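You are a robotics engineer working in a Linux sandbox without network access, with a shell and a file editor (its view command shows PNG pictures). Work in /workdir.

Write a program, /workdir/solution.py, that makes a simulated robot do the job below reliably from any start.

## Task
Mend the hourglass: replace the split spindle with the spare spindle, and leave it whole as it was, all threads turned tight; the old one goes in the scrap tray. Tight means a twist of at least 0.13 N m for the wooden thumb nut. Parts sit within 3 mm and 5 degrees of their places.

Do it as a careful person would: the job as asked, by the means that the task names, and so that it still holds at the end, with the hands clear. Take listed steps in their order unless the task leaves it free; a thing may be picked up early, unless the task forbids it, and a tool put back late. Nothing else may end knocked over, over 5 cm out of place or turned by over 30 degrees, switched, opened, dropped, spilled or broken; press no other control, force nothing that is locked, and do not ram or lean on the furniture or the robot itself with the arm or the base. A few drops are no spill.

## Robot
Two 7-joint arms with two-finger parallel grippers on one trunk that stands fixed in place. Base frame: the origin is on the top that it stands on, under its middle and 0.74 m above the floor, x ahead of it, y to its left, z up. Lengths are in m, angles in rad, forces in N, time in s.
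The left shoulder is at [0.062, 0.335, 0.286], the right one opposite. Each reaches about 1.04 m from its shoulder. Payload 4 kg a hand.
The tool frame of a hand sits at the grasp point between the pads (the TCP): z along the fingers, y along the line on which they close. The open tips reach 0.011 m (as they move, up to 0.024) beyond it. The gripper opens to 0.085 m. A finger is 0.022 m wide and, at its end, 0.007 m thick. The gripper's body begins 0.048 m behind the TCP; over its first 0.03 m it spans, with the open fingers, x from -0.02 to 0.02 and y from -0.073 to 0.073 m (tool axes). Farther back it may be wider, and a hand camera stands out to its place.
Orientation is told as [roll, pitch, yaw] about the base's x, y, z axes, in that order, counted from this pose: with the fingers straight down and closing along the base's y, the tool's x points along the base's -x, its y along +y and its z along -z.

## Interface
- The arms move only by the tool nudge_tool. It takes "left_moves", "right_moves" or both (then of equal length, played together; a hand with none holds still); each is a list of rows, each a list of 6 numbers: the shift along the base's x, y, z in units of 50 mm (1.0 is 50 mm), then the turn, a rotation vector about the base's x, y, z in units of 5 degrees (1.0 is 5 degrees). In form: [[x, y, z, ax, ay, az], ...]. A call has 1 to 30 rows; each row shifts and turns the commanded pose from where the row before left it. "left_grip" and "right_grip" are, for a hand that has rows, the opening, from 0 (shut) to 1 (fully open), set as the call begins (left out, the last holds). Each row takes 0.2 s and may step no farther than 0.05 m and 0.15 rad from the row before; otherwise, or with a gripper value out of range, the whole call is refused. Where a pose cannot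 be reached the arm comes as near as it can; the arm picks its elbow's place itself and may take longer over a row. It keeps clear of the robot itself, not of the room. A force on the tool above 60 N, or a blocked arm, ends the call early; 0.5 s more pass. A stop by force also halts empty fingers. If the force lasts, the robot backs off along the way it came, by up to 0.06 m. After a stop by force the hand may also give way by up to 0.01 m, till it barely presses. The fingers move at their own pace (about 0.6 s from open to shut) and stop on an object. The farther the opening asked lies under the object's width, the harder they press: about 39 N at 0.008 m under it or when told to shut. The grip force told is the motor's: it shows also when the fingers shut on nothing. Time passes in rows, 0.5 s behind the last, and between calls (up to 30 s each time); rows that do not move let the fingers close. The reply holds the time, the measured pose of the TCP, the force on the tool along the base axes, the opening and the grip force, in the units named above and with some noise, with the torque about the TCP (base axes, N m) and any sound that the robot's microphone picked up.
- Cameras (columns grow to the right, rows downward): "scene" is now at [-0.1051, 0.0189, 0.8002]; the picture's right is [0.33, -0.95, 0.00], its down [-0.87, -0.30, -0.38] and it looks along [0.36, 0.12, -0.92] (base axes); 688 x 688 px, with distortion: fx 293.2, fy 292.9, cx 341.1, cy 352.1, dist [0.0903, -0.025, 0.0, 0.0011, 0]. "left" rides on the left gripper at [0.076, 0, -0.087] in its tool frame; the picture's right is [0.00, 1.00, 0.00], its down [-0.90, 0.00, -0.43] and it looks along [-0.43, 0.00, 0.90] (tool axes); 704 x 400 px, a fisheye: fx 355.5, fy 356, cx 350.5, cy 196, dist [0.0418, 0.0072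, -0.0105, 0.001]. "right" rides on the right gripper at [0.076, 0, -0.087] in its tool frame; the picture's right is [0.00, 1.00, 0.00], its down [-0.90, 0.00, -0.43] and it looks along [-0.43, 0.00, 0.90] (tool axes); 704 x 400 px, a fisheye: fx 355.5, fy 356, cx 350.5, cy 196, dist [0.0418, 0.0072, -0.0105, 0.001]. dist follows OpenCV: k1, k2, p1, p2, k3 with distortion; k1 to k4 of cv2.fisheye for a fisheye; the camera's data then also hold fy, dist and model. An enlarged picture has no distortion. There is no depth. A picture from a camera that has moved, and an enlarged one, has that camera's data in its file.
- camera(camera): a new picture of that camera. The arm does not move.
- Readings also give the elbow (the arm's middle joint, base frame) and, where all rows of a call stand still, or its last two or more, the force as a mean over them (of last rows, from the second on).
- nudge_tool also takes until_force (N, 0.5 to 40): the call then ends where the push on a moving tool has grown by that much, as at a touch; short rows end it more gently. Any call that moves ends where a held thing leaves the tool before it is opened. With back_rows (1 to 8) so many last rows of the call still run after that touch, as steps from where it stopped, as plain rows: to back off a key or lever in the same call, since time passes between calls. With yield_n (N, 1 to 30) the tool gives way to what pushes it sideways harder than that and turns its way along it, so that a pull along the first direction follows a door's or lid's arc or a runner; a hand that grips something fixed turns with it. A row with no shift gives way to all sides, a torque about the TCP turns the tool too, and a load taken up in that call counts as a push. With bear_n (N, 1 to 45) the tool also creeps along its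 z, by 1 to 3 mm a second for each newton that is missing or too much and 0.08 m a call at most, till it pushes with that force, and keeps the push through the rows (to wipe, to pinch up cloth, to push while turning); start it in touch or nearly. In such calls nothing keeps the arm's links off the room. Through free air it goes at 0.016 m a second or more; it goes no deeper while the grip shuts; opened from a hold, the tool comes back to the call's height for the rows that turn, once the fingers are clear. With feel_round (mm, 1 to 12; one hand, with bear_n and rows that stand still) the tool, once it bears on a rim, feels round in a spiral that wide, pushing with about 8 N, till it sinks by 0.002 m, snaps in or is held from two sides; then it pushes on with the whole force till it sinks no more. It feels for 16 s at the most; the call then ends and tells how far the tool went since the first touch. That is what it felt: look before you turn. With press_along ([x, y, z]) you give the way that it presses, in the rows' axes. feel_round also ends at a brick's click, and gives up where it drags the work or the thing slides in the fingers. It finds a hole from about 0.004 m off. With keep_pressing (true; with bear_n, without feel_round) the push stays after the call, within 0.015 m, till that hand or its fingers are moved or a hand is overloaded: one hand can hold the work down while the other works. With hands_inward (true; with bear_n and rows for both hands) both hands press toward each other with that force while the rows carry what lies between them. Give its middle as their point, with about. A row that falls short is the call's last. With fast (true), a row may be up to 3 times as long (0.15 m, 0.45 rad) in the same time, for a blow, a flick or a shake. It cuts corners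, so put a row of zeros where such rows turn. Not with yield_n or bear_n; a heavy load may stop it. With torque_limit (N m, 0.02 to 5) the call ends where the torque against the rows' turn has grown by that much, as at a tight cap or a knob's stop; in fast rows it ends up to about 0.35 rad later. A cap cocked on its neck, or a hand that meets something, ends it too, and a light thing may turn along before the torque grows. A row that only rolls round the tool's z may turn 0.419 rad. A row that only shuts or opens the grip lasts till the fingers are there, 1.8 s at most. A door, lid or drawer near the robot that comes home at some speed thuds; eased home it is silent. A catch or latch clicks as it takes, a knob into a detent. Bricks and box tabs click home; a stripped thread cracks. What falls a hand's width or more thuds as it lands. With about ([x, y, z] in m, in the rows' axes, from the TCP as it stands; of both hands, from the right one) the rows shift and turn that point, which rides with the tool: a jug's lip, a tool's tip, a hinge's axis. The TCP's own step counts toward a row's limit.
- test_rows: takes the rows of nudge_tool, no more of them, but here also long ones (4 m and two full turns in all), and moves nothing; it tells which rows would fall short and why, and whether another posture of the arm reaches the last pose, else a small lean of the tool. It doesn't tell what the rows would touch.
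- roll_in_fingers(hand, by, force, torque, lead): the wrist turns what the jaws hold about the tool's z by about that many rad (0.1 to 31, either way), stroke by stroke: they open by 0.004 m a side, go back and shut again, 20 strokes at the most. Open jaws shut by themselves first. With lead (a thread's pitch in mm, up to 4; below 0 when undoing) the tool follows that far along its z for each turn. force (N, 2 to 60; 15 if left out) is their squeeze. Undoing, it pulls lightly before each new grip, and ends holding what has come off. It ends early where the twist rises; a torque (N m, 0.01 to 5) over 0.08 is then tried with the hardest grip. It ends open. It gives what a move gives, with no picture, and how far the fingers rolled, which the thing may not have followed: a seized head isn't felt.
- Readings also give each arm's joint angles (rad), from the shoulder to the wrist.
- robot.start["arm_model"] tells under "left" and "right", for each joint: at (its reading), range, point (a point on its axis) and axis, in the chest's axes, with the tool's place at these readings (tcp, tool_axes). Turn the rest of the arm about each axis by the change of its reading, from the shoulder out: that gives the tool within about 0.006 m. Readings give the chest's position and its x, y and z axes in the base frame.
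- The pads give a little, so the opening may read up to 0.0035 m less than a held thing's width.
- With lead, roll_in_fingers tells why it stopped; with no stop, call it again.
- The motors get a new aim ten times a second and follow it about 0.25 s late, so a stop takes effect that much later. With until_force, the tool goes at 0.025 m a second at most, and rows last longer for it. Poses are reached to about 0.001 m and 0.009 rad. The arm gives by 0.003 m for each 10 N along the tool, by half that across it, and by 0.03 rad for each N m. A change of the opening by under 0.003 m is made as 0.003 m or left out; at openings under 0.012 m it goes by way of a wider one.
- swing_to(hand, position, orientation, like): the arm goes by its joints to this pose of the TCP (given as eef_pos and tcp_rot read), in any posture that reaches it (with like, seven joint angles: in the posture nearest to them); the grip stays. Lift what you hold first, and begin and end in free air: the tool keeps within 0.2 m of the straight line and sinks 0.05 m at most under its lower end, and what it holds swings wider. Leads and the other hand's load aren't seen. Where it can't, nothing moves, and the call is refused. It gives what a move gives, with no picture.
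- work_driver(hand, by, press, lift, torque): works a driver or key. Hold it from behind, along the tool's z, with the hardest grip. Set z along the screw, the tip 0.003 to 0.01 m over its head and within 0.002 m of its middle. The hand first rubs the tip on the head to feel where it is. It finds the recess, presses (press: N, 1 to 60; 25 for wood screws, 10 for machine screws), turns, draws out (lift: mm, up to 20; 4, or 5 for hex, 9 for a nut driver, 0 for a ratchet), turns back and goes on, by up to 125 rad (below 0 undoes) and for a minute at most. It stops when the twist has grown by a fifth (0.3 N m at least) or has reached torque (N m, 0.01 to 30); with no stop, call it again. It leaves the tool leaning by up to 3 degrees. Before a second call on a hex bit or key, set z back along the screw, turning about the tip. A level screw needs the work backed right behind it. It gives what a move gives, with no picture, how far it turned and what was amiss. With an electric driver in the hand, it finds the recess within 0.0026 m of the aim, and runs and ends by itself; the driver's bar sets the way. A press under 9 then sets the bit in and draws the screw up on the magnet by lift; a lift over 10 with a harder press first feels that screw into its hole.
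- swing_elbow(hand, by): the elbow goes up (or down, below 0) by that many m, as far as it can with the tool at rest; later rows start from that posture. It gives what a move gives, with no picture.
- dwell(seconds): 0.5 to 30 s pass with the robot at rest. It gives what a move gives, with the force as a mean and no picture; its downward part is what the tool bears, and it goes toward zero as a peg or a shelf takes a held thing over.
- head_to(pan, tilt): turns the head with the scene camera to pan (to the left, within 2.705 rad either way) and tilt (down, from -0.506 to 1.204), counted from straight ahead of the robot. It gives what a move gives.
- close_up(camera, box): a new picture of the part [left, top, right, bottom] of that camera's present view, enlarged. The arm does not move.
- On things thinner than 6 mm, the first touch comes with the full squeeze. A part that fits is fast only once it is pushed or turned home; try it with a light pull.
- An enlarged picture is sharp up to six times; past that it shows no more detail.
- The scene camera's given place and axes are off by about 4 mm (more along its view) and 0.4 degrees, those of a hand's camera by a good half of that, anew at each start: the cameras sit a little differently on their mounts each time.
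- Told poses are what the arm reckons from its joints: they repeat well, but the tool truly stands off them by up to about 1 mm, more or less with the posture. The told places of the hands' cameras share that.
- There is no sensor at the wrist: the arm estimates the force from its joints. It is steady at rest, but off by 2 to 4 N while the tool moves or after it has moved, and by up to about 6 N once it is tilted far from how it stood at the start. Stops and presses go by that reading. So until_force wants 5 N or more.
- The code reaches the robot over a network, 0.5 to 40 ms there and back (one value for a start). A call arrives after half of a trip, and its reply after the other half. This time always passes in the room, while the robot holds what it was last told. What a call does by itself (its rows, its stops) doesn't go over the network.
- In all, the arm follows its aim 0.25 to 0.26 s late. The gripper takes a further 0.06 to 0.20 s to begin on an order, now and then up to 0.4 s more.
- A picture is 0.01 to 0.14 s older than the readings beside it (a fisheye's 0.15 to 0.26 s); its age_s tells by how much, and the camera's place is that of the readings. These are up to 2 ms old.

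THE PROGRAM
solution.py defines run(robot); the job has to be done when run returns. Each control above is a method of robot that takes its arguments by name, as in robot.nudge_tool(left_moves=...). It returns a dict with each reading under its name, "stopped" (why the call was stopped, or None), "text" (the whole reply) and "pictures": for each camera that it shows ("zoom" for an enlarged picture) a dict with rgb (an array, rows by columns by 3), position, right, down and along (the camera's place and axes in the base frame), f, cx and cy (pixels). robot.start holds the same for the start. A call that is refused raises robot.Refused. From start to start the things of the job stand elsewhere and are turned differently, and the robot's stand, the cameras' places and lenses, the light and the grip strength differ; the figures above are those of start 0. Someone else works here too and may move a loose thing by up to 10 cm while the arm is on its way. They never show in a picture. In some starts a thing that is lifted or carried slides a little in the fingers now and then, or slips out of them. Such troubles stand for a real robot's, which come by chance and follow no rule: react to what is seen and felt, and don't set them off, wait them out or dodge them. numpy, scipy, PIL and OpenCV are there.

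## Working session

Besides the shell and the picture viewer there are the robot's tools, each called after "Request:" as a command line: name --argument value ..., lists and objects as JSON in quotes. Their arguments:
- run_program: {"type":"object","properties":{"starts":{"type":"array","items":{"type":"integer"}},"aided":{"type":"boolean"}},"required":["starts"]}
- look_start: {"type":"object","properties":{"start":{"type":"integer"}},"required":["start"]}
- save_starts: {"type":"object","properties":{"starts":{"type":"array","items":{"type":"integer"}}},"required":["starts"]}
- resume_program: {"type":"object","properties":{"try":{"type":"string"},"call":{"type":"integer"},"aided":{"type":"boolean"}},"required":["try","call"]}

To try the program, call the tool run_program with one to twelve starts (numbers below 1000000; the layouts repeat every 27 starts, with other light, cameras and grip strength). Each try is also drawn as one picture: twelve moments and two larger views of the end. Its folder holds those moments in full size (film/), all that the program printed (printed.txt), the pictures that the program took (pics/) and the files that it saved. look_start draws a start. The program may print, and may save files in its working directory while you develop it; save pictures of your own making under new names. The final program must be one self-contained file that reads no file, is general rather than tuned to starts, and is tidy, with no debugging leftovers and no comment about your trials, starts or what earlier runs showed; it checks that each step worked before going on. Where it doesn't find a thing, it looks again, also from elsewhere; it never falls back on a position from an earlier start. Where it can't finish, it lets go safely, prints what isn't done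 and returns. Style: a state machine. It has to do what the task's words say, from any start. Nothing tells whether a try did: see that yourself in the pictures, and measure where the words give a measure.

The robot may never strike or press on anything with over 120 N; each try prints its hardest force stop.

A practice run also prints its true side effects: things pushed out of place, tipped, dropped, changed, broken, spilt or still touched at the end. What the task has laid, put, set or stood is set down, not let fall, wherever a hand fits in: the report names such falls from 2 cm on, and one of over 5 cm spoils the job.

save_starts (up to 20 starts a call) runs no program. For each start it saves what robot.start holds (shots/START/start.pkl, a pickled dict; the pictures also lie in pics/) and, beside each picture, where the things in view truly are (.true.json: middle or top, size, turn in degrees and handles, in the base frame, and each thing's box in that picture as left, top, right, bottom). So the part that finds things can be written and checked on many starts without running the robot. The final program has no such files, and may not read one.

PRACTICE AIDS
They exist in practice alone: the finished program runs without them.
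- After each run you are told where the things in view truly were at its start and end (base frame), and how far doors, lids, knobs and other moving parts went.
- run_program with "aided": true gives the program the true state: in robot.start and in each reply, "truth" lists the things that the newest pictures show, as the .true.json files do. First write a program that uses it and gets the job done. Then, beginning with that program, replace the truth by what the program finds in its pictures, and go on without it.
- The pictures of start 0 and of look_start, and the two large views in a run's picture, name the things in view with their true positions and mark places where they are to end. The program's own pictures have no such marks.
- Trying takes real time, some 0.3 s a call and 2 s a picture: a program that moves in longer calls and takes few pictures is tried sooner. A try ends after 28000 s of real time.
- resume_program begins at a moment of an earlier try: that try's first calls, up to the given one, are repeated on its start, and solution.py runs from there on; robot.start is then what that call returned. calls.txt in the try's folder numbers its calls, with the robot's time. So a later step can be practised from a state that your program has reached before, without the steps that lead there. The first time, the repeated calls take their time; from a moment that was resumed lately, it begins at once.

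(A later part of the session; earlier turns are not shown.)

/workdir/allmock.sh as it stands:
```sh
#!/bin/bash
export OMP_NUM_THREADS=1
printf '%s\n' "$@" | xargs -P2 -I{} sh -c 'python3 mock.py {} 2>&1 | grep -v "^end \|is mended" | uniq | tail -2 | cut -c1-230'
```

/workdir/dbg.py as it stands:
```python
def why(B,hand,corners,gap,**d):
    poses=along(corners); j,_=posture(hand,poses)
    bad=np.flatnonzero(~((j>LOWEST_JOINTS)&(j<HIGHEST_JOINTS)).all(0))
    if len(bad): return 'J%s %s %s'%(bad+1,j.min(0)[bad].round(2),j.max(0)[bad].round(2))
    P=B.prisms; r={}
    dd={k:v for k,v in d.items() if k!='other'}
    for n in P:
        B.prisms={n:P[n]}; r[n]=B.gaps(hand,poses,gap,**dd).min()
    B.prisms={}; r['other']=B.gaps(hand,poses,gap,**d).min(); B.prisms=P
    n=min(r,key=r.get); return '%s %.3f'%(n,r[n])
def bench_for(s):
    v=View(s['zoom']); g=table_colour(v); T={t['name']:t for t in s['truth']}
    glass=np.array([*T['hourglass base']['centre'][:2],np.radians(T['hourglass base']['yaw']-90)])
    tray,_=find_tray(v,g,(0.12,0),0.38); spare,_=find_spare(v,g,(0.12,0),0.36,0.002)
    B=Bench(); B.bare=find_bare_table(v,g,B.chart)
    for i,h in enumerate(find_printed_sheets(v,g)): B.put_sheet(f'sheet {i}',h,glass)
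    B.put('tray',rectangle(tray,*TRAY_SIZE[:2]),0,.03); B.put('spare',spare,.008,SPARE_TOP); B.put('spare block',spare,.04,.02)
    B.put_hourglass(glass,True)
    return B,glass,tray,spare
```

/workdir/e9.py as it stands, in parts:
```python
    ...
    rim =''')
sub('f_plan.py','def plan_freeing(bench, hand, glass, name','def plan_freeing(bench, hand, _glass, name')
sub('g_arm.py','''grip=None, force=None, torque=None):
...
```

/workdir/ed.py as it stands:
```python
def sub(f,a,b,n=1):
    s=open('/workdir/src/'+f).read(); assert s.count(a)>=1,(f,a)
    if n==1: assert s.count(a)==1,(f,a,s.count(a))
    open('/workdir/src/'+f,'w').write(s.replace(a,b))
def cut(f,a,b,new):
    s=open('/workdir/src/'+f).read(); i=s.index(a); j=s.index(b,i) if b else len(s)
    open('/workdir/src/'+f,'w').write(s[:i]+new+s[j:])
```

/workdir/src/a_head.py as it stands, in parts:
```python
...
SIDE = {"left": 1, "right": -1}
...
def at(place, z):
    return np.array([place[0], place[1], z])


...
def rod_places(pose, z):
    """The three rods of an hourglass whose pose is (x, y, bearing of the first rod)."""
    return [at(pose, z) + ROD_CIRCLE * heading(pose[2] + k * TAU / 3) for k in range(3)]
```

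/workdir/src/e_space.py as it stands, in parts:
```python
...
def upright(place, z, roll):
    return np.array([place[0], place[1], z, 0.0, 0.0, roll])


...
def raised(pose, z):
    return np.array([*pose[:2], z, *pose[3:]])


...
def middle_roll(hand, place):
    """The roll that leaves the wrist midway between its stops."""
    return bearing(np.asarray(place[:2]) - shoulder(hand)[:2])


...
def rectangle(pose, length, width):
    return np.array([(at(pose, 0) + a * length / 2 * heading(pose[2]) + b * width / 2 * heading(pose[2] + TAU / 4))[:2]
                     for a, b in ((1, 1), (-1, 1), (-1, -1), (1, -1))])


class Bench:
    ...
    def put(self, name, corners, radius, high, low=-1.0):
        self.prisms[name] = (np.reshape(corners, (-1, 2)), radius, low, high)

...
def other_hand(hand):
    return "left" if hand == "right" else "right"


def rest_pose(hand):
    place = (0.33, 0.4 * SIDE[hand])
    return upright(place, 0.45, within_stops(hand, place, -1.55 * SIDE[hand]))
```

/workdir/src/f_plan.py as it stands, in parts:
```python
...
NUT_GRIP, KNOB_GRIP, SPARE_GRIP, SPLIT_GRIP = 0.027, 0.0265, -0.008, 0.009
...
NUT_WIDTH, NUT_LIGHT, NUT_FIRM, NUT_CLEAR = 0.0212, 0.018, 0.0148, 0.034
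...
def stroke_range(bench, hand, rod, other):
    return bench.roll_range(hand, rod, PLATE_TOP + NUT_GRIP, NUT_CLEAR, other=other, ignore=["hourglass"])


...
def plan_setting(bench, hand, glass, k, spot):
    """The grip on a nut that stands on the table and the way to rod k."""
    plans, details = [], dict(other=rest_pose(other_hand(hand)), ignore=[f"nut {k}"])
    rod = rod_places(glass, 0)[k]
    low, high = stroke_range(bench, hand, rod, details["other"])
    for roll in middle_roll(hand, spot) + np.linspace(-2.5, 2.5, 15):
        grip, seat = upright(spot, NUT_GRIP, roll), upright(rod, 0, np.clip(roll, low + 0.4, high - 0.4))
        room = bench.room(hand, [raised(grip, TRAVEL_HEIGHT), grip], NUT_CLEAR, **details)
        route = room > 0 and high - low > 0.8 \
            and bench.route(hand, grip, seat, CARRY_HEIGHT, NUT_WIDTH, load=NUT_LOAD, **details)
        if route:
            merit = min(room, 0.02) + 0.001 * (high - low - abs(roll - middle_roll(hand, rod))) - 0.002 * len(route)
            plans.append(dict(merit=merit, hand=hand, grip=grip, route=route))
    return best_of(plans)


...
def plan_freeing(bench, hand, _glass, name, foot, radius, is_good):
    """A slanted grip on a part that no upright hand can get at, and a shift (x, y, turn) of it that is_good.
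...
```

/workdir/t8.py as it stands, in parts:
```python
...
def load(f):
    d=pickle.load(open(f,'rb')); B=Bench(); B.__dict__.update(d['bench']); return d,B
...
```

```bash
cd /workdir && export OMP_NUM_THREADS=1 && cat > t33.py <<'EOF'
from t8 import *
for f in sys.argv[1:]:
    d,B=load(f); J=d['job']; G=J['glass']; k=min(J['parked']); p=J['parked'][k]; B.caution=0
    B.put('block',rectangle((*J['spare'],np.pi/2),.09,.044),0,.03)
    print(f,p,J['spare'],G)
    print([bool(plan_setting(B,h,G,k,p)) for h in SIDE])
    for h in SIDE:
        pl=plan_freeing(B,h,G,f'nut {k}',at(p,0),.014,lambda h,q:plan_setting(B,h,G,k,p+q[:2])); print(h,pl and (pl['merit'],pl['grip'].round(3),pl['shift'].round(3)))
EOF
python3 t33.py runs/023_start135/ck292_FREE_NUT.pkl runs/023_start126/ck350_FREE_NUT.pkl; (python3 t12.py 0 2 5 6 11 13 16 18 19 23 26 > /tmp/c1.txt &  python3 t12.py 1 3 4 7 8 9 10 12 14 15 17 20 21 > /tmp/c2.txt; wait); cat /tmp/c1.txt /tmp/c2.txt
```

```text
runs/023_start135/ck292_FREE_NUT.pkl [ 0.1478298 -0.1188998] [ 0.10379142 -0.14139003] [ 0.22538873  0.0135707  -0.52310389]
[True, False]
left (np.float64(0.0041712569100856665), array([ 0.151, -0.119,  0.029,  0.   ,  0.2  , -0.   ]), array([0.002, 0.005, 0.   ]))
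right (np.float64(0.0041712569100856665), array([ 0.151, -0.119,  0.029,  0.   ,  0.2  ,  0.   ]), array([0.002, 0.005, 0.   ]))
runs/023_start126/ck350_FREE_NUT.pkl [ 0.2238642  -0.10254715] [ 0.15335129 -0.14150291] [ 0.05675458 -0.15196519  2.81353133]
[False, False]
left None
right None
Still running in the background as job /tmp/bash_jobs.1000/56b728940487 (pid 11682).
```

```bash
cd /workdir; cat /tmp/c1.txt /tmp/c2.txt; ps aux | grep t12 | head
```

```text
0 .....f35f20..f35..f35.. | X(156,-259 d283)X(159,-267 d290)F20.. 152s
2 ...f35.f35f20f35.f20....f20 | ....F49 127s
5 ..f20f20.f35f35..f35..f20.f20 | ..... 241s
6 ..........f20.... | F49.... 52s
11 f35...f20..f35f20..f35... | F50F50F50.F50 250s
13 ...f20f35f35....f35...f35 | ..... 110s
16 .f35..f35.f35..f35..f70f70f35 | F50F20F50F20F20 844s
18 f20X(99,-76 d83).f20X(93,-6 d146).......... | F35F20F20F35F20 626s
19 f70f35f20f35f20...f20....f20. | .F50F50.. 204s
23 ..........f20..f35. | F50.... 61s
26 .f20.f20..f35f35X(93,-20 d102).f20f20f20.. | F35F35F35F35. 112s
1 f20f70..X(23,63 d148)f20f35f35..f70.... | F20.... 95s
3 f20f20...X(94,38 d94)X(59,51 d131)f20.f20.f70f70f20. | ..... 101s
4 f35f20f50.f20.f20f20f20f70f20f20f20f20f20 | ..... 226s
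7 f35f20..f20f35f35..f20.f20..f35 | ..... 137s
8 f20.f35f20X(232,-22 d105)f35....f20f20f20f20. | ..F20.. 226s
9 .f35f20.X(323,-225 d221).f35...f20.f20.f35 | ..... 128s
10 X(52,50 d125)X(84,60 d93)f20.f20.......f20.. | .F20F20F20F50 452s
12 .f20f70f20.f35...f20f35...f20 | ..... 95s
14 f20f20X(141,-101 d79)f20...f20.f20f20..f20X(30,263 d309) | ..... 122s
15 X(81,43 d110).f35..f35....f20.f35f20. | ..... 74s
17 .f35..f20..f35f35.f20f20f20f20f35 | F20F20F50F50. 523s
20 f20X(64,49 d130)f20.f20...f35...... | ..... 75s
21 ..f35.f35..f20X(259,83 d104)...f49.. | ...F50. 102s
agent    12478  0.0  0.0   4320  2648 ?        S    14:12   0:00 grep t12
```

```bash
cd /workdir && export OMP_NUM_THREADS=1 && cat > t34.py <<'EOF'
from t8 import *
import collections
d,B=load(sys.argv[1]); J=d['job']; G=J['glass']; k=min(J['parked']); p=J['parked'][k]; print(J['parked'],G,B.caution)
B.put('block',rectangle((*J['spare'],np.pi/2),.09,.044),0,.03)
for c in (0,-.008):
  B.caution=c
  for h in SIDE:
    det=dict(other=rest_pose(other_hand(h)),ignore=[f'nut {k}'])
    print(c,h,np.round(stroke_range(B,h,rod_places(G,0)[k],det['other']),2),bool(plan_setting(B,h,G,k,p)))
    print([why(B,h,[raised(g,.35),g],NUT_CLEAR,**det)[:28] for g in [upright(p,NUT_GRIP,middle_roll(h,p)+r) for r in np.linspace(-2.5,2.5,6)]])
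EOF
timeout 100 python3 t34.py runs/023_start126/ck350_FREE_NUT.pkl; grep -n "^==\|^!!" runs/023_start126/log.txt | sed -n '18,40p' | cut -c1-150
```

```text
{1: array([ 0.2238642 , -0.10254715]), 2: array([ 0.27067563, -0.13816449])} [ 0.05675458 -0.15196519  2.81353133] 0.0
0 left [0.33 1.09] False
['block 0.022', 'hourglass top -0.000', 'nut 2 0.008', 'block 0.019', 'nut 2 0.010', 'nut 2 0.007']
0 right [1.53 1.53] False
['nut 2 0.011', 'tray 0.022', 'nut 2 0.008', 'nut 2 0.009', 'block 0.019', 'hourglass top -0.002']
-0.008 left [-4.21 -2.51] True
['block 0.022', 'hourglass top -0.000', 'nut 2 0.008', 'block 0.019', 'nut 2 0.010', 'nut 2 0.007']
-0.008 right [1.53 1.53] False
['nut 2 0.011', 'tray 0.022', 'nut 2 0.008', 'nut 2 0.009', 'block 0.019', 'hourglass top -0.002']
463:== set_nut 350 t942
464:== free_nut 350 t942
465:!! free_nut neither hand has room for it
466:== recover 350 t942
471:== survey 354 t988
479:== set_nut 357 t988
511:!! set_nut the left hand does not reach its place
512:== recover 381 t1031
517:== survey 385 t1037
524:== set_nut 388 t1038
555:== steady 409 t1070
581:== steady 427 t1104
595:== screw_on 437 t1129
644:== screw_on 482 t1292
701:== let_go 535 t1511
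708:== steady 541 t1539
733:== steady 558 t1570
747:== screw_on 568 t1595
781:== let_go 598 t1751
788:== turn_back 604 t1779
811:== turn_back 619 t1805
837:== turn_back 637 t1827
838:== inspect 637 t1827
```

```bash
cd /workdir && export OMP_NUM_THREADS=1 && python3 - <<'EOF'
from ed import *
sub('f_plan.py','''    low, high = stroke_range(bench, hand, rod, details["other"])
    for roll in''','''    low, high = stroke_range(bench, hand, rod, details["other"])
    leeway = min(0.4, (high - low) / 2)
    for roll in''')
sub('f_plan.py','np.clip(roll, low + 0.4, high - 0.4)','np.clip(roll, low + leeway, high - leeway)')
sub('f_plan.py','room > 0 and high - low > 0.8 \\','room > 0 and high - low > 0.3 \\')
EOF
timeout 100 python3 t34.py runs/023_start126/ck350_FREE_NUT.pkl | grep "left\|right"; ./build.sh dev; timeout 200 ./allmock.sh 18 9; ./build.sh final; awk 'length>120' solution.py; python3 -m pyflakes solution.py 2>&1 | head; rm -rf src_v6; cp -r src src_v6
```

```text
0 left [0.33 1.09] True
0 right [1.53 1.53] False
-0.008 left [-4.21 -2.51] True
-0.008 right [1.53 1.53] False
2055 solution.py
18 [Hr m0.6 spin20 01] [Hr m1.0 spin0 01] [Hr m0.6 spin120 2] [Hr m1.0 spin0 2] liL-29 liR-198 puL75 puR75 feL19 fe- caL18 ca- seL18 seR17 seL16 se- seL21 seR21 [Hr m1.1 spin0 02] [Hr m0.7 spin120 1] [Hr m1.1 spin0 1] 32s
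9 [Hl m1.9 spin0 01] [Hl m1.3 spin120 2] [Hl m1.7 spin0 2] liL31 liR31 puL74 pu- fe- feR19 caL19 caR19 seL21 seR21 se- seR20 se- seR18 [Hl m1.7 spin0 02] [Hl m1.5 spin-120 1] [Hl m1.9 spin0 1] 42s
1954 solution.py
python3.13: No module named pyflakes
```

Request:
run_program --starts '[150,152,153,158,161,162,165,168,171,178,181,183]' --aided false

```text
start 150: the program ran to its end; ended at 1790 s after 591 calls; force stops 0; side effects: none; picture: runs/024_start150/film.png
truly, at the start (base frame, m): hourglass base middle [0.18, -0.008, 0.086], turned -89.0 degrees; sand glass middle [0.18, -0.008, 0.087], turned -89.0 degrees; cherry spindle middle [0.204, -0.049, 0.087], turned -89.0 degrees; cherry spindle middle [0.203, 0.033, 0.087], turned -89.0 degrees; spare spindle middle [0.048, 0.19, 0.068], turned -90.0 degrees; hourglass top middle [0.18, -0.008, 0.162], turned -89.0 degrees; wooden thumb nut middle [0.204, -0.049, 0.173], turned -89.0 degrees; wooden thumb nut middle [0.203, 0.033, 0.173], turned -89.0 degrees; wooden thumb nut middle [0.133, -0.009, 0.173], turned -89.0 degrees; split spindle middle [0.133, -0.009, 0.087], turned -89.0 degrees; scrap tray top [0.058, -0.16, 0.004], turned 0.0 degrees; hourglass leaflet middle [0.395, -0.18, 0.133], turned -94.0 degrees
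truly, at the end (base frame, m): hourglass base middle [0.167, 0.008, 0.086], turned -117.0 degrees; sand glass middle [0.167, 0.008, 0.087], turned -117.0 degrees; cherry spindle middle [0.169, -0.039, 0.087], turned -105.0 degrees; cherry spindle middle [0.207, 0.033, 0.087], turned -118.0 degrees; spare spindle middle [0.125, 0.03, 0.087], turned 95.0 degrees; hourglass top middle [0.167, 0.008, 0.162], turned -118.0 degrees; wooden thumb nut middle [0.169, -0.039, 0.173], turned -70.0 degrees; wooden thumb nut middle [0.206, 0.033, 0.173], turned -43.0 degrees; wooden thumb nut middle [0.125, 0.03, 0.173], turned -105.0 degrees; split spindle middle [0.069, -0.156, 0.011], turned 90.0 degrees; scrap tray top [0.055, -0.16, 0.004], turned 0.0 degrees; hourglass leaflet middle [0.395, -0.18, 0.133], turned -94.0 degrees
Could not screw a nut tight: the right fingers do not hold the part.
The hourglass is mended.

start 152: the program ran to its end; ended at 1646 s after 556 calls; force stops 0; side effects: none; picture: runs/024_start152/film.png
truly, at the start (base frame, m): hourglass base middle [0.172, 0.039, 0.086], turned -76.0 degrees; cherry spindle middle [0.205, 0.005, 0.087], turned -76.0 degrees; cherry spindle middle [0.185, 0.084, 0.087], turned -76.0 degrees; spare spindle middle [0.098, 0.14, 0.068], turned -90.0 degrees; hourglass top middle [0.172, 0.039, 0.162], turned -76.0 degrees; wooden thumb nut middle [0.205, 0.005, 0.173], turned -76.0 degrees; wooden thumb nut middle [0.185, 0.084, 0.173], turned -76.0 degrees; wooden thumb nut middle [0.126, 0.027, 0.173], turned -76.0 degrees; split spindle middle [0.126, 0.027, 0.087], turned -76.0 degrees; scrap tray top [0.08, -0.132, 0.004], turned 178.0 degrees; hourglass leaflet middle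 [0.423, -0.115, 0.133], turned -73.0 degrees
truly, at the end (base frame, m): hourglass base middle [0.171, 0.039, 0.086], turned -74.0 degrees; sand glass middle [0.171, 0.039, 0.087], turned -74.0 degrees; cherry spindle middle [0.205, 0.007, 0.087], turned -77.0 degrees; cherry spindle middle [0.182, 0.085, 0.087], turned -73.0 degrees; spare spindle middle [0.126, 0.026, 0.087], turned 143.0 degrees; hourglass top middle [0.171, 0.039, 0.162], turned -73.0 degrees; wooden thumb nut middle [0.205, 0.007, 0.173], turned -176.0 degrees; wooden thumb nut middle [0.182, 0.085, 0.173], turned 15.0 degrees; wooden thumb nut middle [0.126, 0.026, 0.173], turned -9.0 degrees; split spindle middle [0.092, -0.138, 0.011], turned 70.0 degrees; scrap tray top [0.077, -0.133, 0.004], turned 177.0 degrees
The hourglass is mended.

start 153: the program ran to its end; ended at 1716 s after 583 calls; force stops 0; side effects: none; picture: runs/024_start153/film.png
truly, at the start (base frame, m): hourglass base middle [0.056, -0.148, 0.086], turned 121.0 degrees; sand glass middle [0.056, -0.148, 0.087], turned 121.0 degrees; cherry spindle middle [0.015, -0.126, 0.087], turned 121.0 degrees; cherry spindle middle [0.057, -0.195, 0.087], turned 121.0 degrees; spare spindle middle [0.152, -0.14, 0.068], turned 90.0 degrees; hourglass top middle [0.056, -0.148, 0.162], turned 121.0 degrees; wooden thumb nut middle [0.015, -0.126, 0.173], turned 121.0 degrees; wooden thumb nut middle [0.057, -0.195, 0.173], turned 121.0 degrees; wooden thumb nut middle [0.096, -0.124, 0.173], turned 121.0 degrees; split spindle middle [0.096, -0.124, 0.087], turned 121.0 degrees; scrap tray top [0.194, 0.045, 0.004], turned 148.0 degrees; red segment middle [0.257, -0.48, 0.011], turned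 175.0 degrees; pale segment middle [0.257, -0.41, 0.011], turned 172.0 degrees; pale segment middle [0.257, -0.55, 0.011], turned -157.0 degrees; dark segment middle [0.187, -0.48, 0.011], turned 171.0 degrees; pale segment middle [0.187, -0.41, 0.011], turned 173.0 degrees
truly, at the end (base frame, m): hourglass base middle [0.055, -0.147, 0.086], turned 123.0 degrees; sand glass middle [0.055, -0.147, 0.087], turned 123.0 degrees; cherry spindle middle [0.013, -0.126, 0.087], turned 136.0 degrees; cherry spindle middle [0.058, -0.194, 0.087], turned 122.0 degrees; spare spindle middle [0.094, -0.121, 0.087], turned -65.0 degrees; hourglass top middle [0.055, -0.147, 0.162], turned 123.0 degrees; wooden thumb nut middle [0.013, -0.126, 0.173], turned 65.0 degrees; wooden thumb nut middle [0.058, -0.194, 0.173], turned -147.0 degrees; wooden thumb nut middle [0.094, -0.121, 0.173], turned 159.0 degrees; split spindle middle [0.203, 0.04, 0.011], turned -123.0 degrees; scrap tray top [0.19, 0.047, 0.004], turned 148.0 degrees; pale segment middle [0.257, -0.41, 0.011], turned 172.0 degrees
The hourglass is mended.

start 158: the program ran to its end; ended at 1647 s after 521 calls; force stops 0; side effects: none; picture: runs/024_start158/film.png
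truly, at the start (base frame, m): hourglass base middle [0.082, -0.147, 0.086], turned 67.0 degrees; sand glass middle [0.082, -0.147, 0.087], turned 67.0 degrees; cherry spindle middle [0.076, -0.1, 0.087], turned 67.0 degrees; cherry spindle middle [0.044, -0.175, 0.087], turned 67.0 degrees; spare spindle middle [0.152, -0.24, 0.068], turned 90.0 degrees; hourglass top middle [0.082, -0.147, 0.162], turned 67.0 degrees; wooden thumb nut middle [0.076, -0.1, 0.173], turned 67.0 degrees; wooden thumb nut middle [0.044, -0.175, 0.173], turned 67.0 degrees; wooden thumb nut middle [0.125, -0.165, 0.173], turned 67.0 degrees; split spindle middle [0.125, -0.165, 0.087], turned 67.0 degrees; scrap tray top [0.185, 0.033, 0.004], turned 153.0 degrees; red segment middle [0.257, -0.58, 0.011], turned 175.0 degrees; pale segment middle [0.257, -0.51, 0.011], turned 172.0 degrees; pale segment middle [0.257, -0.65, 0.011], turned -157.0 degrees; dark segment middle [0.187, -0.58, 0.011], turned 171.0 degrees; pale segment middle [0.187, -0.51, 0.011], turned 173.0 degrees
truly, at the end (base frame, m): hourglass base middle [0.08, -0.147, 0.086], turned 67.0 degrees; sand glass middle [0.081, -0.147, 0.087], turned 67.0 degrees; cherry spindle middle [0.075, -0.1, 0.087], turned 67.0 degrees; cherry spindle middle [0.043, -0.175, 0.087], turned 68.0 degrees; spare spindle middle [0.124, -0.166, 0.087], turned -103.0 degrees; hourglass top middle [0.081, -0.147, 0.162], turned 67.0 degrees; wooden thumb nut middle [0.075, -0.1, 0.173], turned 91.0 degrees; wooden thumb nut middle [0.043, -0.175, 0.173], turned 32.0 degrees; wooden thumb nut middle [0.124, -0.166, 0.173], turned -103.0 degrees; split spindle middle [0.192, 0.028, 0.011], turned -117.0 degrees; scrap tray top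 [0.182, 0.035, 0.004], turned 153.0 degrees
The hourglass is mended.

start 161: the program ran to its end; ended at 1598 s after 520 calls; force stops 0; side effects: none; picture: runs/024_start161/film.png
truly, at the start (base frame, m): hourglass base middle [0.15, -0.106, 0.086], turned 101.0 degrees; sand glass middle [0.15, -0.106, 0.087], turned 101.0 degrees; cherry spindle middle [0.119, -0.07, 0.087], turned 101.0 degrees; cherry spindle middle [0.135, -0.15, 0.087], turned 101.0 degrees; spare spindle middle [0.052, -0.19, 0.068], turned 90.0 degrees; hourglass top middle [0.15, -0.106, 0.162], turned 101.0 degrees; wooden thumb nut middle [0.119, -0.07, 0.173], turned 101.0 degrees; wooden thumb nut middle [0.135, -0.15, 0.173], turned 101.0 degrees; wooden thumb nut middle [0.196, -0.097, 0.173], turned 101.0 degrees; split spindle middle [0.196, -0.097, 0.087], turned 101.0 degrees; scrap tray top [0.042, 0.16, 0.004], turned 180.0 degrees; pale segment middle [0.157, -0.46, 0.011], turned 172.0 degrees
truly, at the end (base frame, m): hourglass base middle [0.151, -0.104, 0.086], turned 100.0 degrees; sand glass middle [0.151, -0.104, 0.087], turned 100.0 degrees; cherry spindle middle [0.12, -0.069, 0.087], turned 100.0 degrees; cherry spindle middle [0.135, -0.149, 0.087], turned 107.0 degrees; spare spindle middle [0.197, -0.096, 0.087], turned -121.0 degrees; hourglass top middle [0.151, -0.104, 0.162], turned 100.0 degrees; wooden thumb nut middle [0.121, -0.068, 0.173], turned 87.0 degrees; wooden thumb nut middle [0.135, -0.149, 0.173], turned -179.0 degrees; wooden thumb nut middle [0.197, -0.096, 0.173], turned -54.0 degrees; split spindle middle [0.053, 0.158, 0.011], turned -90.0 degrees; scrap tray top [0.038, 0.16, 0.004], turned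 180.0 degrees
The hourglass is mended.

start 162: the program ran to its end; ended at 1654 s after 533 calls; force stops 0; side effects: none; picture: runs/024_start162/film.png
truly, at the start (base frame, m): hourglass base middle [0.222, 0.016, 0.086], turned 58.0 degrees; sand glass middle [0.222, 0.016, 0.087], turned 58.0 degrees; cherry spindle middle [0.224, 0.063, 0.087], turned 58.0 degrees; cherry spindle middle [0.18, -0.006, 0.087], turned 58.0 degrees; spare spindle middle [0.102, -0.14, 0.068], turned 90.0 degrees; hourglass top middle [0.222, 0.016, 0.162], turned 58.0 degrees; wooden thumb nut middle [0.224, 0.063, 0.173], turned 58.0 degrees; wooden thumb nut middle [0.18, -0.006, 0.173], turned 58.0 degrees; wooden thumb nut middle [0.262, -0.009, 0.173], turned 58.0 degrees; split spindle middle [0.262, -0.009, 0.087], turned 58.0 degrees; scrap tray top [0.092, 0.21, 0.004], turned 180.0 degrees
truly, at the end (base frame, m): hourglass base middle [0.215, 0.013, 0.086], turned 55.0 degrees; sand glass middle [0.215, 0.012, 0.087], turned 50.0 degrees; cherry spindle middle [0.219, 0.06, 0.087], turned 59.0 degrees; cherry spindle middle [0.172, -0.007, 0.087], turned 55.0 degrees; spare spindle middle [0.253, -0.014, 0.087], turned 87.0 degrees; hourglass top middle [0.215, 0.013, 0.162], turned 55.0 degrees; wooden thumb nut middle [0.219, 0.06, 0.173], turned -116.0 degrees; wooden thumb nut middle [0.172, -0.007, 0.173], turned 39.0 degrees; wooden thumb nut middle [0.253, -0.014, 0.173], turned -171.0 degrees; split spindle middle [0.102, 0.207, 0.011], turned 90.0 degrees; scrap tray top [0.09, 0.21, 0.004], turned -180.0 degrees
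The hourglass is mended.

start 165: the program ran to its end; ended at 1700 s after 595 calls; force stops 0; side effects: none; picture: runs/024_start165/film.png
truly, at the start (base frame, m): hourglass base middle [0.177, -0.008, 0.086], turned -122.0 degrees; sand glass middle [0.177, -0.008, 0.087], turned -122.0 degrees; cherry spindle middle [0.175, -0.055, 0.087], turned -122.0 degrees; cherry spindle middle [0.218, 0.014, 0.087], turned -122.0 degrees; spare spindle middle [0.098, 0.14, 0.068], turned -90.0 degrees; hourglass top middle [0.177, -0.008, 0.162], turned -122.0 degrees; wooden thumb nut middle [0.175, -0.055, 0.173], turned -122.0 degrees; wooden thumb nut middle [0.218, 0.014, 0.173], turned -122.0 degrees; wooden thumb nut middle [0.137, 0.017, 0.173], turned -122.0 degrees; split spindle middle [0.137, 0.017, 0.087], turned -122.0 degrees; scrap tray top [0.108, -0.21, 0.004], turned 0.0 degrees; hourglass leaflet middle [0.397, -0.102, 0.133], turned -84.0 degrees
truly, at the end (base frame, m): hourglass base middle [0.177, -0.009, 0.086], turned -125.0 degrees; sand glass middle [0.177, -0.009, 0.087], turned -125.0 degrees; cherry spindle middle [0.174, -0.056, 0.087], turned -118.0 degrees; cherry spindle middle [0.22, 0.011, 0.087], turned -124.0 degrees; spare spindle middle [0.139, 0.018, 0.087], turned 105.0 degrees; hourglass top middle [0.177, -0.008, 0.162], turned -125.0 degrees; wooden thumb nut middle [0.174, -0.056, 0.173], turned -69.0 degrees; wooden thumb nut middle [0.22, 0.012, 0.173], turned 82.0 degrees; wooden thumb nut middle [0.139, 0.018, 0.173], turned -98.0 degrees; split spindle middle [0.12, -0.208, 0.011], turned 90.0 degrees; scrap tray top [0.106, -0.21, 0.004], turned 0.0 degrees
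Could not take the split spindle off: the left arm was stopped (stopped in row 5 (left hand): the held thing left the tool; the commanded pose is now the measured one).
The hourglass is mended.

start 168: the program ran to its end; ended at 1715 s after 598 calls; force stops 0; side effects: none; picture: runs/024_start168/film.png
truly, at the start (base frame, m): hourglass base middle [0.205, -0.22, 0.086], turned 45.0 degrees; sand glass middle [0.205, -0.22, 0.087], turned 45.0 degrees; cherry spindle middle [0.217, -0.175, 0.087], turned 45.0 degrees; cherry spindle middle [0.16, -0.232, 0.087], turned 45.0 degrees; spare spindle middle [0.102, -0.19, 0.068], turned 90.0 degrees; hourglass top middle [0.205, -0.22, 0.162], turned 45.0 degrees; wooden thumb nut middle [0.217, -0.175, 0.173], turned 45.0 degrees; wooden thumb nut middle [0.16, -0.232, 0.173], turned 45.0 degrees; wooden thumb nut middle [0.238, -0.253, 0.173], turned 45.0 degrees; split spindle middle [0.238, -0.253, 0.087], turned 45.0 degrees; scrap tray top [0.187, -0.02, 0.004], turned -95.0 degrees; pale segment middle [0.207, -0.46, 0.011], turned 172.0 degrees; red segment middle [0.207, -0.53, 0.011], turned 175.0 degrees; pale segment middle [0.207, -0.6, 0.011], turned -157.0 degrees; scrap tray middle [0.187, -0.02, 0.015], turned -95.0 degrees; pale segment middle [0.137, -0.46, 0.011], turned 173.0 degrees
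truly, at the end (base frame, m): hourglass base middle [0.205, -0.22, 0.086], turned 45.0 degrees; sand glass middle [0.206, -0.22, 0.087], turned 45.0 degrees; cherry spindle middle [0.218, -0.174, 0.087], turned 45.0 degrees; cherry spindle middle [0.16, -0.232, 0.087], turned 42.0 degrees; spare spindle middle [0.239, -0.253, 0.087], turned 101.0 degrees; hourglass top middle [0.206, -0.22, 0.162], turned 45.0 degrees; wooden thumb nut middle [0.218, -0.174, 0.173], turned 74.0 degrees; wooden thumb nut middle [0.16, -0.232, 0.173], turned -19.0 degrees; wooden thumb nut middle [0.239, -0.253, 0.173], turned -142.0 degrees; split spindle middle [0.19, -0.01, 0.011], turned 174.0 degrees; scrap tray top [0.187, -0.025, 0.004], turned -95.0 degrees
The hourglass is mended.

start 171: the program ran to its end; ended at 1718 s after 554 calls; force stops 0; side effects: none; picture: runs/024_start171/film.png
truly, at the start (base frame, m): hourglass base middle [0.188, -0.051, 0.086], turned -114.0 degrees; sand glass middle [0.188, -0.051, 0.087], turned -114.0 degrees; cherry spindle middle [0.193, -0.097, 0.087], turned -114.0 degrees; cherry spindle middle [0.226, -0.023, 0.087], turned -114.0 degrees; spare spindle middle [0.098, 0.14, 0.068], turned -90.0 degrees; hourglass top middle [0.188, -0.051, 0.162], turned -114.0 degrees; wooden thumb nut middle [0.193, -0.097, 0.173], turned -114.0 degrees; wooden thumb nut middle [0.226, -0.023, 0.173], turned -114.0 degrees; wooden thumb nut middle [0.145, -0.031, 0.173], turned -114.0 degrees; split spindle middle [0.145, -0.031, 0.087], turned -114.0 degrees; scrap tray top [0.108, -0.21, 0.004], turned 0.0 degrees; hourglass leaflet middle [0.453, -0.156, 0.133], turned -99.0 degrees
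truly, at the end (base frame, m): hourglass base middle [0.193, -0.052, 0.086], turned -114.0 degrees; sand glass middle [0.193, -0.052, 0.087], turned -114.0 degrees; cherry spindle middle [0.198, -0.099, 0.087], turned -123.0 degrees; cherry spindle middle [0.231, -0.025, 0.087], turned -116.0 degrees; spare spindle middle [0.15, -0.033, 0.087], turned 172.0 degrees; hourglass top middle [0.193, -0.052, 0.162], turned -114.0 degrees; wooden thumb nut middle [0.198, -0.099, 0.173], turned -59.0 degrees; wooden thumb nut middle [0.231, -0.024, 0.173], turned 82.0 degrees; wooden thumb nut middle [0.15, -0.033, 0.173], turned -88.0 degrees; split spindle middle [0.116, -0.215, 0.011], turned 90.0 degrees; scrap tray top [0.102, -0.21, 0.004], turned 0.0 degrees
The hourglass is mended.

start 178: the program ran to its end; ended at 1624 s after 511 calls; force stops 0; side effects: none; picture: runs/024_start178/film.png
truly, at the start (base frame, m): hourglass base middle [0.197, -0.016, 0.086], turned 65.0 degrees; sand glass middle [0.197, -0.016, 0.087], turned 65.0 degrees; cherry spindle middle [0.193, 0.031, 0.087], turned 65.0 degrees; cherry spindle middle [0.158, -0.043, 0.087], turned 65.0 degrees; spare spindle middle [0.102, -0.14, 0.068], turned 90.0 degrees; hourglass top middle [0.197, -0.016, 0.162], turned 65.0 degrees; wooden thumb nut middle [0.193, 0.031, 0.173], turned 65.0 degrees; wooden thumb nut middle [0.158, -0.043, 0.173], turned 65.0 degrees; wooden thumb nut middle [0.24, -0.036, 0.173], turned 65.0 degrees; split spindle middle [0.24, -0.036, 0.087], turned 65.0 degrees; scrap tray top [0.092, 0.21, 0.004], turned 180.0 degrees
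truly, at the end (base frame, m): hourglass base middle [0.205, -0.007, 0.086], turned 62.0 degrees; sand glass middle [0.205, -0.007, 0.087], turned 65.0 degrees; cherry spindle middle [0.203, 0.041, 0.087], turned 63.0 degrees; cherry spindle middle [0.165, -0.031, 0.087], turned 61.0 degrees; spare spindle middle [0.246, -0.028, 0.087], turned 87.0 degrees; hourglass top middle [0.205, -0.006, 0.162], turned 62.0 degrees; wooden thumb nut middle [0.203, 0.04, 0.173], turned -99.0 degrees; wooden thumb nut middle [0.165, -0.032, 0.173], turned 26.0 degrees; wooden thumb nut middle [0.246, -0.028, 0.173], turned -128.0 degrees; split spindle middle [0.103, 0.207, 0.011], turned 90.0 degrees; scrap tray top [0.09, 0.21, 0.004], turned 180.0 degrees
Could not steady the hourglass: the hourglass has turned.
The hourglass is mended.

start 181: the program ran to its end; ended at 1655 s after 529 calls; force stops 0; side effects: none; picture: runs/024_start181/film.png
truly, at the start (base frame, m): hourglass base middle [0.172, -0.041, 0.086], turned 84.0 degrees; sand glass middle [0.172, -0.041, 0.087], turned 84.0 degrees; cherry spindle middle [0.153, 0.002, 0.087], turned 84.0 degrees; cherry spindle middle [0.145, -0.079, 0.087], turned 84.0 degrees; spare spindle middle [0.052, -0.19, 0.068], turned 90.0 degrees; hourglass top middle [0.172, -0.041, 0.162], turned 84.0 degrees; wooden thumb nut middle [0.153, 0.002, 0.173], turned 84.0 degrees; wooden thumb nut middle [0.145, -0.079, 0.173], turned 84.0 degrees; wooden thumb nut middle [0.219, -0.045, 0.173], turned 84.0 degrees; split spindle middle [0.219, -0.045, 0.087], turned 84.0 degrees; scrap tray top [0.042, 0.16, 0.004], turned 180.0 degrees
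truly, at the end (base frame, m): hourglass base middle [0.173, -0.042, 0.086], turned 87.0 degrees; sand glass middle [0.172, -0.042, 0.087], turned 87.0 degrees; cherry spindle middle [0.151, 0.0, 0.087], turned 87.0 degrees; cherry spindle middle [0.147, -0.081, 0.087], turned 96.0 degrees; spare spindle middle [0.219, -0.045, 0.087], turned -127.0 degrees; hourglass top middle [0.172, -0.042, 0.162], turned 86.0 degrees; wooden thumb nut middle [0.151, 0.0, 0.173], turned 124.0 degrees; wooden thumb nut middle [0.147, -0.081, 0.173], turned -29.0 degrees; wooden thumb nut middle [0.219, -0.045, 0.173], turned 85.0 degrees; split spindle middle [0.055, 0.163, 0.011], turned -90.0 degrees; scrap tray top [0.039, 0.16, 0.004], turned 180.0 degrees
The hourglass is mended.

start 183: the program ran to its end; ended at 1602 s after 528 calls; force stops 0; side effects: none; picture: runs/024_start183/film.png
truly, at the start (base frame, m): hourglass base middle [0.163, 0.043, 0.086], turned -34.0 degrees; sand glass middle [0.163, 0.043, 0.087], turned -34.0 degrees; cherry spindle middle [0.21, 0.039, 0.087], turned -34.0 degrees; cherry spindle middle [0.142, 0.085, 0.087], turned -34.0 degrees; spare spindle middle [0.048, 0.19, 0.068], turned -90.0 degrees; hourglass top middle [0.163, 0.043, 0.162], turned -34.0 degrees; wooden thumb nut middle [0.21, 0.039, 0.173], turned -34.0 degrees; wooden thumb nut middle [0.142, 0.085, 0.173], turned -34.0 degrees; wooden thumb nut middle [0.136, 0.004, 0.173], turned -34.0 degrees; split spindle middle [0.136, 0.004, 0.087], turned -34.0 degrees; scrap tray top [0.058, -0.16, 0.004], turned 0.0 degrees; hourglass leaflet middle [0.403, -0.125, 0.133], turned -85.0 degrees
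truly, at the end (base frame, m): hourglass base middle [0.163, 0.041, 0.086], turned -31.0 degrees; sand glass middle [0.163, 0.041, 0.087], turned -31.0 degrees; cherry spindle middle [0.21, 0.04, 0.087], turned -32.0 degrees; cherry spindle middle [0.14, 0.083, 0.087], turned -32.0 degrees; spare spindle middle [0.139, 0.001, 0.087], turned 179.0 degrees; hourglass top middle [0.163, 0.042, 0.162], turned -31.0 degrees; wooden thumb nut middle [0.21, 0.04, 0.173], turned 42.0 degrees; wooden thumb nut middle [0.14, 0.083, 0.173], turned 14.0 degrees; wooden thumb nut middle [0.138, 0.001, 0.173], turned 7.0 degrees; split spindle middle [0.069, -0.158, 0.011], turned 90.0 degrees; scrap tray top [0.057, -0.16, 0.004], turned 0.0 degrees
The hourglass is mended.
```

```bash
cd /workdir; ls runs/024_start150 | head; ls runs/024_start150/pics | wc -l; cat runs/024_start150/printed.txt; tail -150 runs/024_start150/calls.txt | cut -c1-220
```

```text
calls.txt
film
film.png
pics
printed.txt
solution.py
114
Could not screw a nut tight: the right fingers do not hold the part.
The hourglass is mended.
442 1263.5 s nudge_tool
443 1270.1 s nudge_tool
444 1276.8 s nudge_tool
445 1283.4 s nudge_tool
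446 1290.3 s nudge_tool
447 1296.8 s nudge_tool
448 1303.5 s nudge_tool
449 1310.1 s nudge_tool
450 1316.8 s nudge_tool
451 1323.3 s nudge_tool
452 1339.7 s roll_in_fingers
453 1342.6 s nudge_tool
454 1344.5 s nudge_tool
455 1346.9 s nudge_tool
456 1348.8 s nudge_tool
457 1361.2 s roll_in_fingers
458 1362.6 s nudge_tool
459 1363.7 s nudge_tool
460 1365.4 s nudge_tool
461 1368.5 s swing_to
462 1369.6 s nudge_tool
463 1371.2 s nudge_tool
464 1374.2 s nudge_tool
465 1382.6 s swing_to
466 1393.6 s swing_to
467 1396.2 s nudge_tool
468 1396.9 s nudge_tool
469 1396.9 s close_up
470 1398.5 s nudge_tool
471 1400.0 s nudge_tool
472 1400.9 s nudge_tool
473 1402.2 s nudge_tool
474 1406.4 s nudge_tool
475 1407.5 s nudge_tool
476 1408.6 s nudge_tool
477 1410.5 s nudge_tool
478 1411.3 s nudge_tool
479 1411.3 s close_up
480 1414.7 s nudge_tool
481 1420.7 s swing_to
482 1423.0 s nudge_tool
483 1428.9 s swing_to
484 1431.8 s nudge_tool
485 1432.6 s nudge_tool
486 1432.6 s close_up
487 1434.0 s nudge_tool
488 1436.1 s nudge_tool
489 1437.2 s nudge_tool
490 1439.0 s nudge_tool
491 1447.3 s swing_to
492 1450.0 s nudge_tool
493 1450.8 s nudge_tool
494 1450.8 s close_up
495 1451.8 s nudge_tool
496 1453.2 s nudge_tool
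497 1454.1 s nudge_tool
498 1460.6 s nudge_tool
499 1467.3 s nudge_tool
500 1474.1 s nudge_tool
501 1480.6 s nudge_tool
502 1487.5 s nudge_tool
503 1494.1 s nudge_tool
504 1500.8 s nudge_tool
505 1507.5 s nudge_tool
506 1514.2 s nudge_tool
507 1520.8 s nudge_tool
508 1527.5 s nudge_tool
509 1534.0 s nudge_tool
510 1540.7 s nudge_tool
511 1547.3 s nudge_tool
512 1563.8 s roll_in_fingers
513 1567.0 s nudge_tool
514 1568.8 s nudge_tool
515 1570.8 s nudge_tool
516 1572.7 s nudge_tool
517 1578.7 s roll_in_fingers
518 1580.5 s nudge_tool
519 1582.4 s nudge_tool
520 1583.5 s nudge_tool
521 1585.6 s nudge_tool
522 1586.8 s nudge_tool
523 1623.0 s roll_in_fingers
524 1625.3 s nudge_tool
525 1627.2 s nudge_tool
526 1628.5 s nudge_tool
527 1629.3 s nudge_tool
528 1631.2 s nudge_tool
529 1634.3 s swing_to
530 1635.4 s nudge_tool
531 1637.0 s nudge_tool
532 1639.9 s nudge_tool
533 1648.2 s swing_to
534 1649.2 s head_to
535 1649.2 s camera
536 1649.3 s close_up
537 1660.3 s swing_to
538 1662.6 s nudge_tool
539 1668.5 s swing_to
540 1671.5 s nudge_tool
541 1672.2 s nudge_tool
542 1672.2 s close_up
543 1673.6 s nudge_tool
544 1675.7 s nudge_tool
545 1677.0 s nudge_tool
546 1678.8 s nudge_tool
547 1687.1 s swing_to
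548 1689.8 s nudge_tool
549 1690.6 s nudge_tool
550 1690.6 s close_up
551 1691.6 s nudge_tool
552 1693.1 s nudge_tool
553 1694.0 s nudge_tool
554 1695.0 s nudge_tool
555 1695.9 s nudge_tool
556 1696.8 s nudge_tool
557 1713.0 s roll_in_fingers
558 1716.2 s nudge_tool
559 1718.2 s nudge_tool
560 1720.1 s nudge_tool
561 1722.2 s nudge_tool
562 1735.5 s roll_in_fingers
563 1737.2 s nudge_tool
564 1738.3 s nudge_tool
565 1740.1 s nudge_tool
566 1743.5 s swing_to
567 1744.7 s nudge_tool
568 1746.2 s nudge_tool
569 1749.1 s nudge_tool
570 1757.5 s swing_to
571 1763.6 s swing_to
572 1766.2 s nudge_tool
573 1766.9 s nudge_tool
574 1766.9 s close_up
575 1768.5 s nudge_tool
576 1769.4 s nudge_tool
577 1770.9 s nudge_tool
578 1771.8 s nudge_tool
579 1772.8 s nudge_tool
580 1774.1 s nudge_tool
581 1775.2 s nudge_tool
582 1776.3 s nudge_tool
583 1777.5 s nudge_tool
584 1779.2 s nudge_tool
585 1779.9 s nudge_tool
586 1779.9 s close_up
587 1781.5 s nudge_tool
588 1782.2 s nudge_tool
589 1782.2 s close_up
590 1784.3 s nudge_tool
591 1790.0 s swing_to
```

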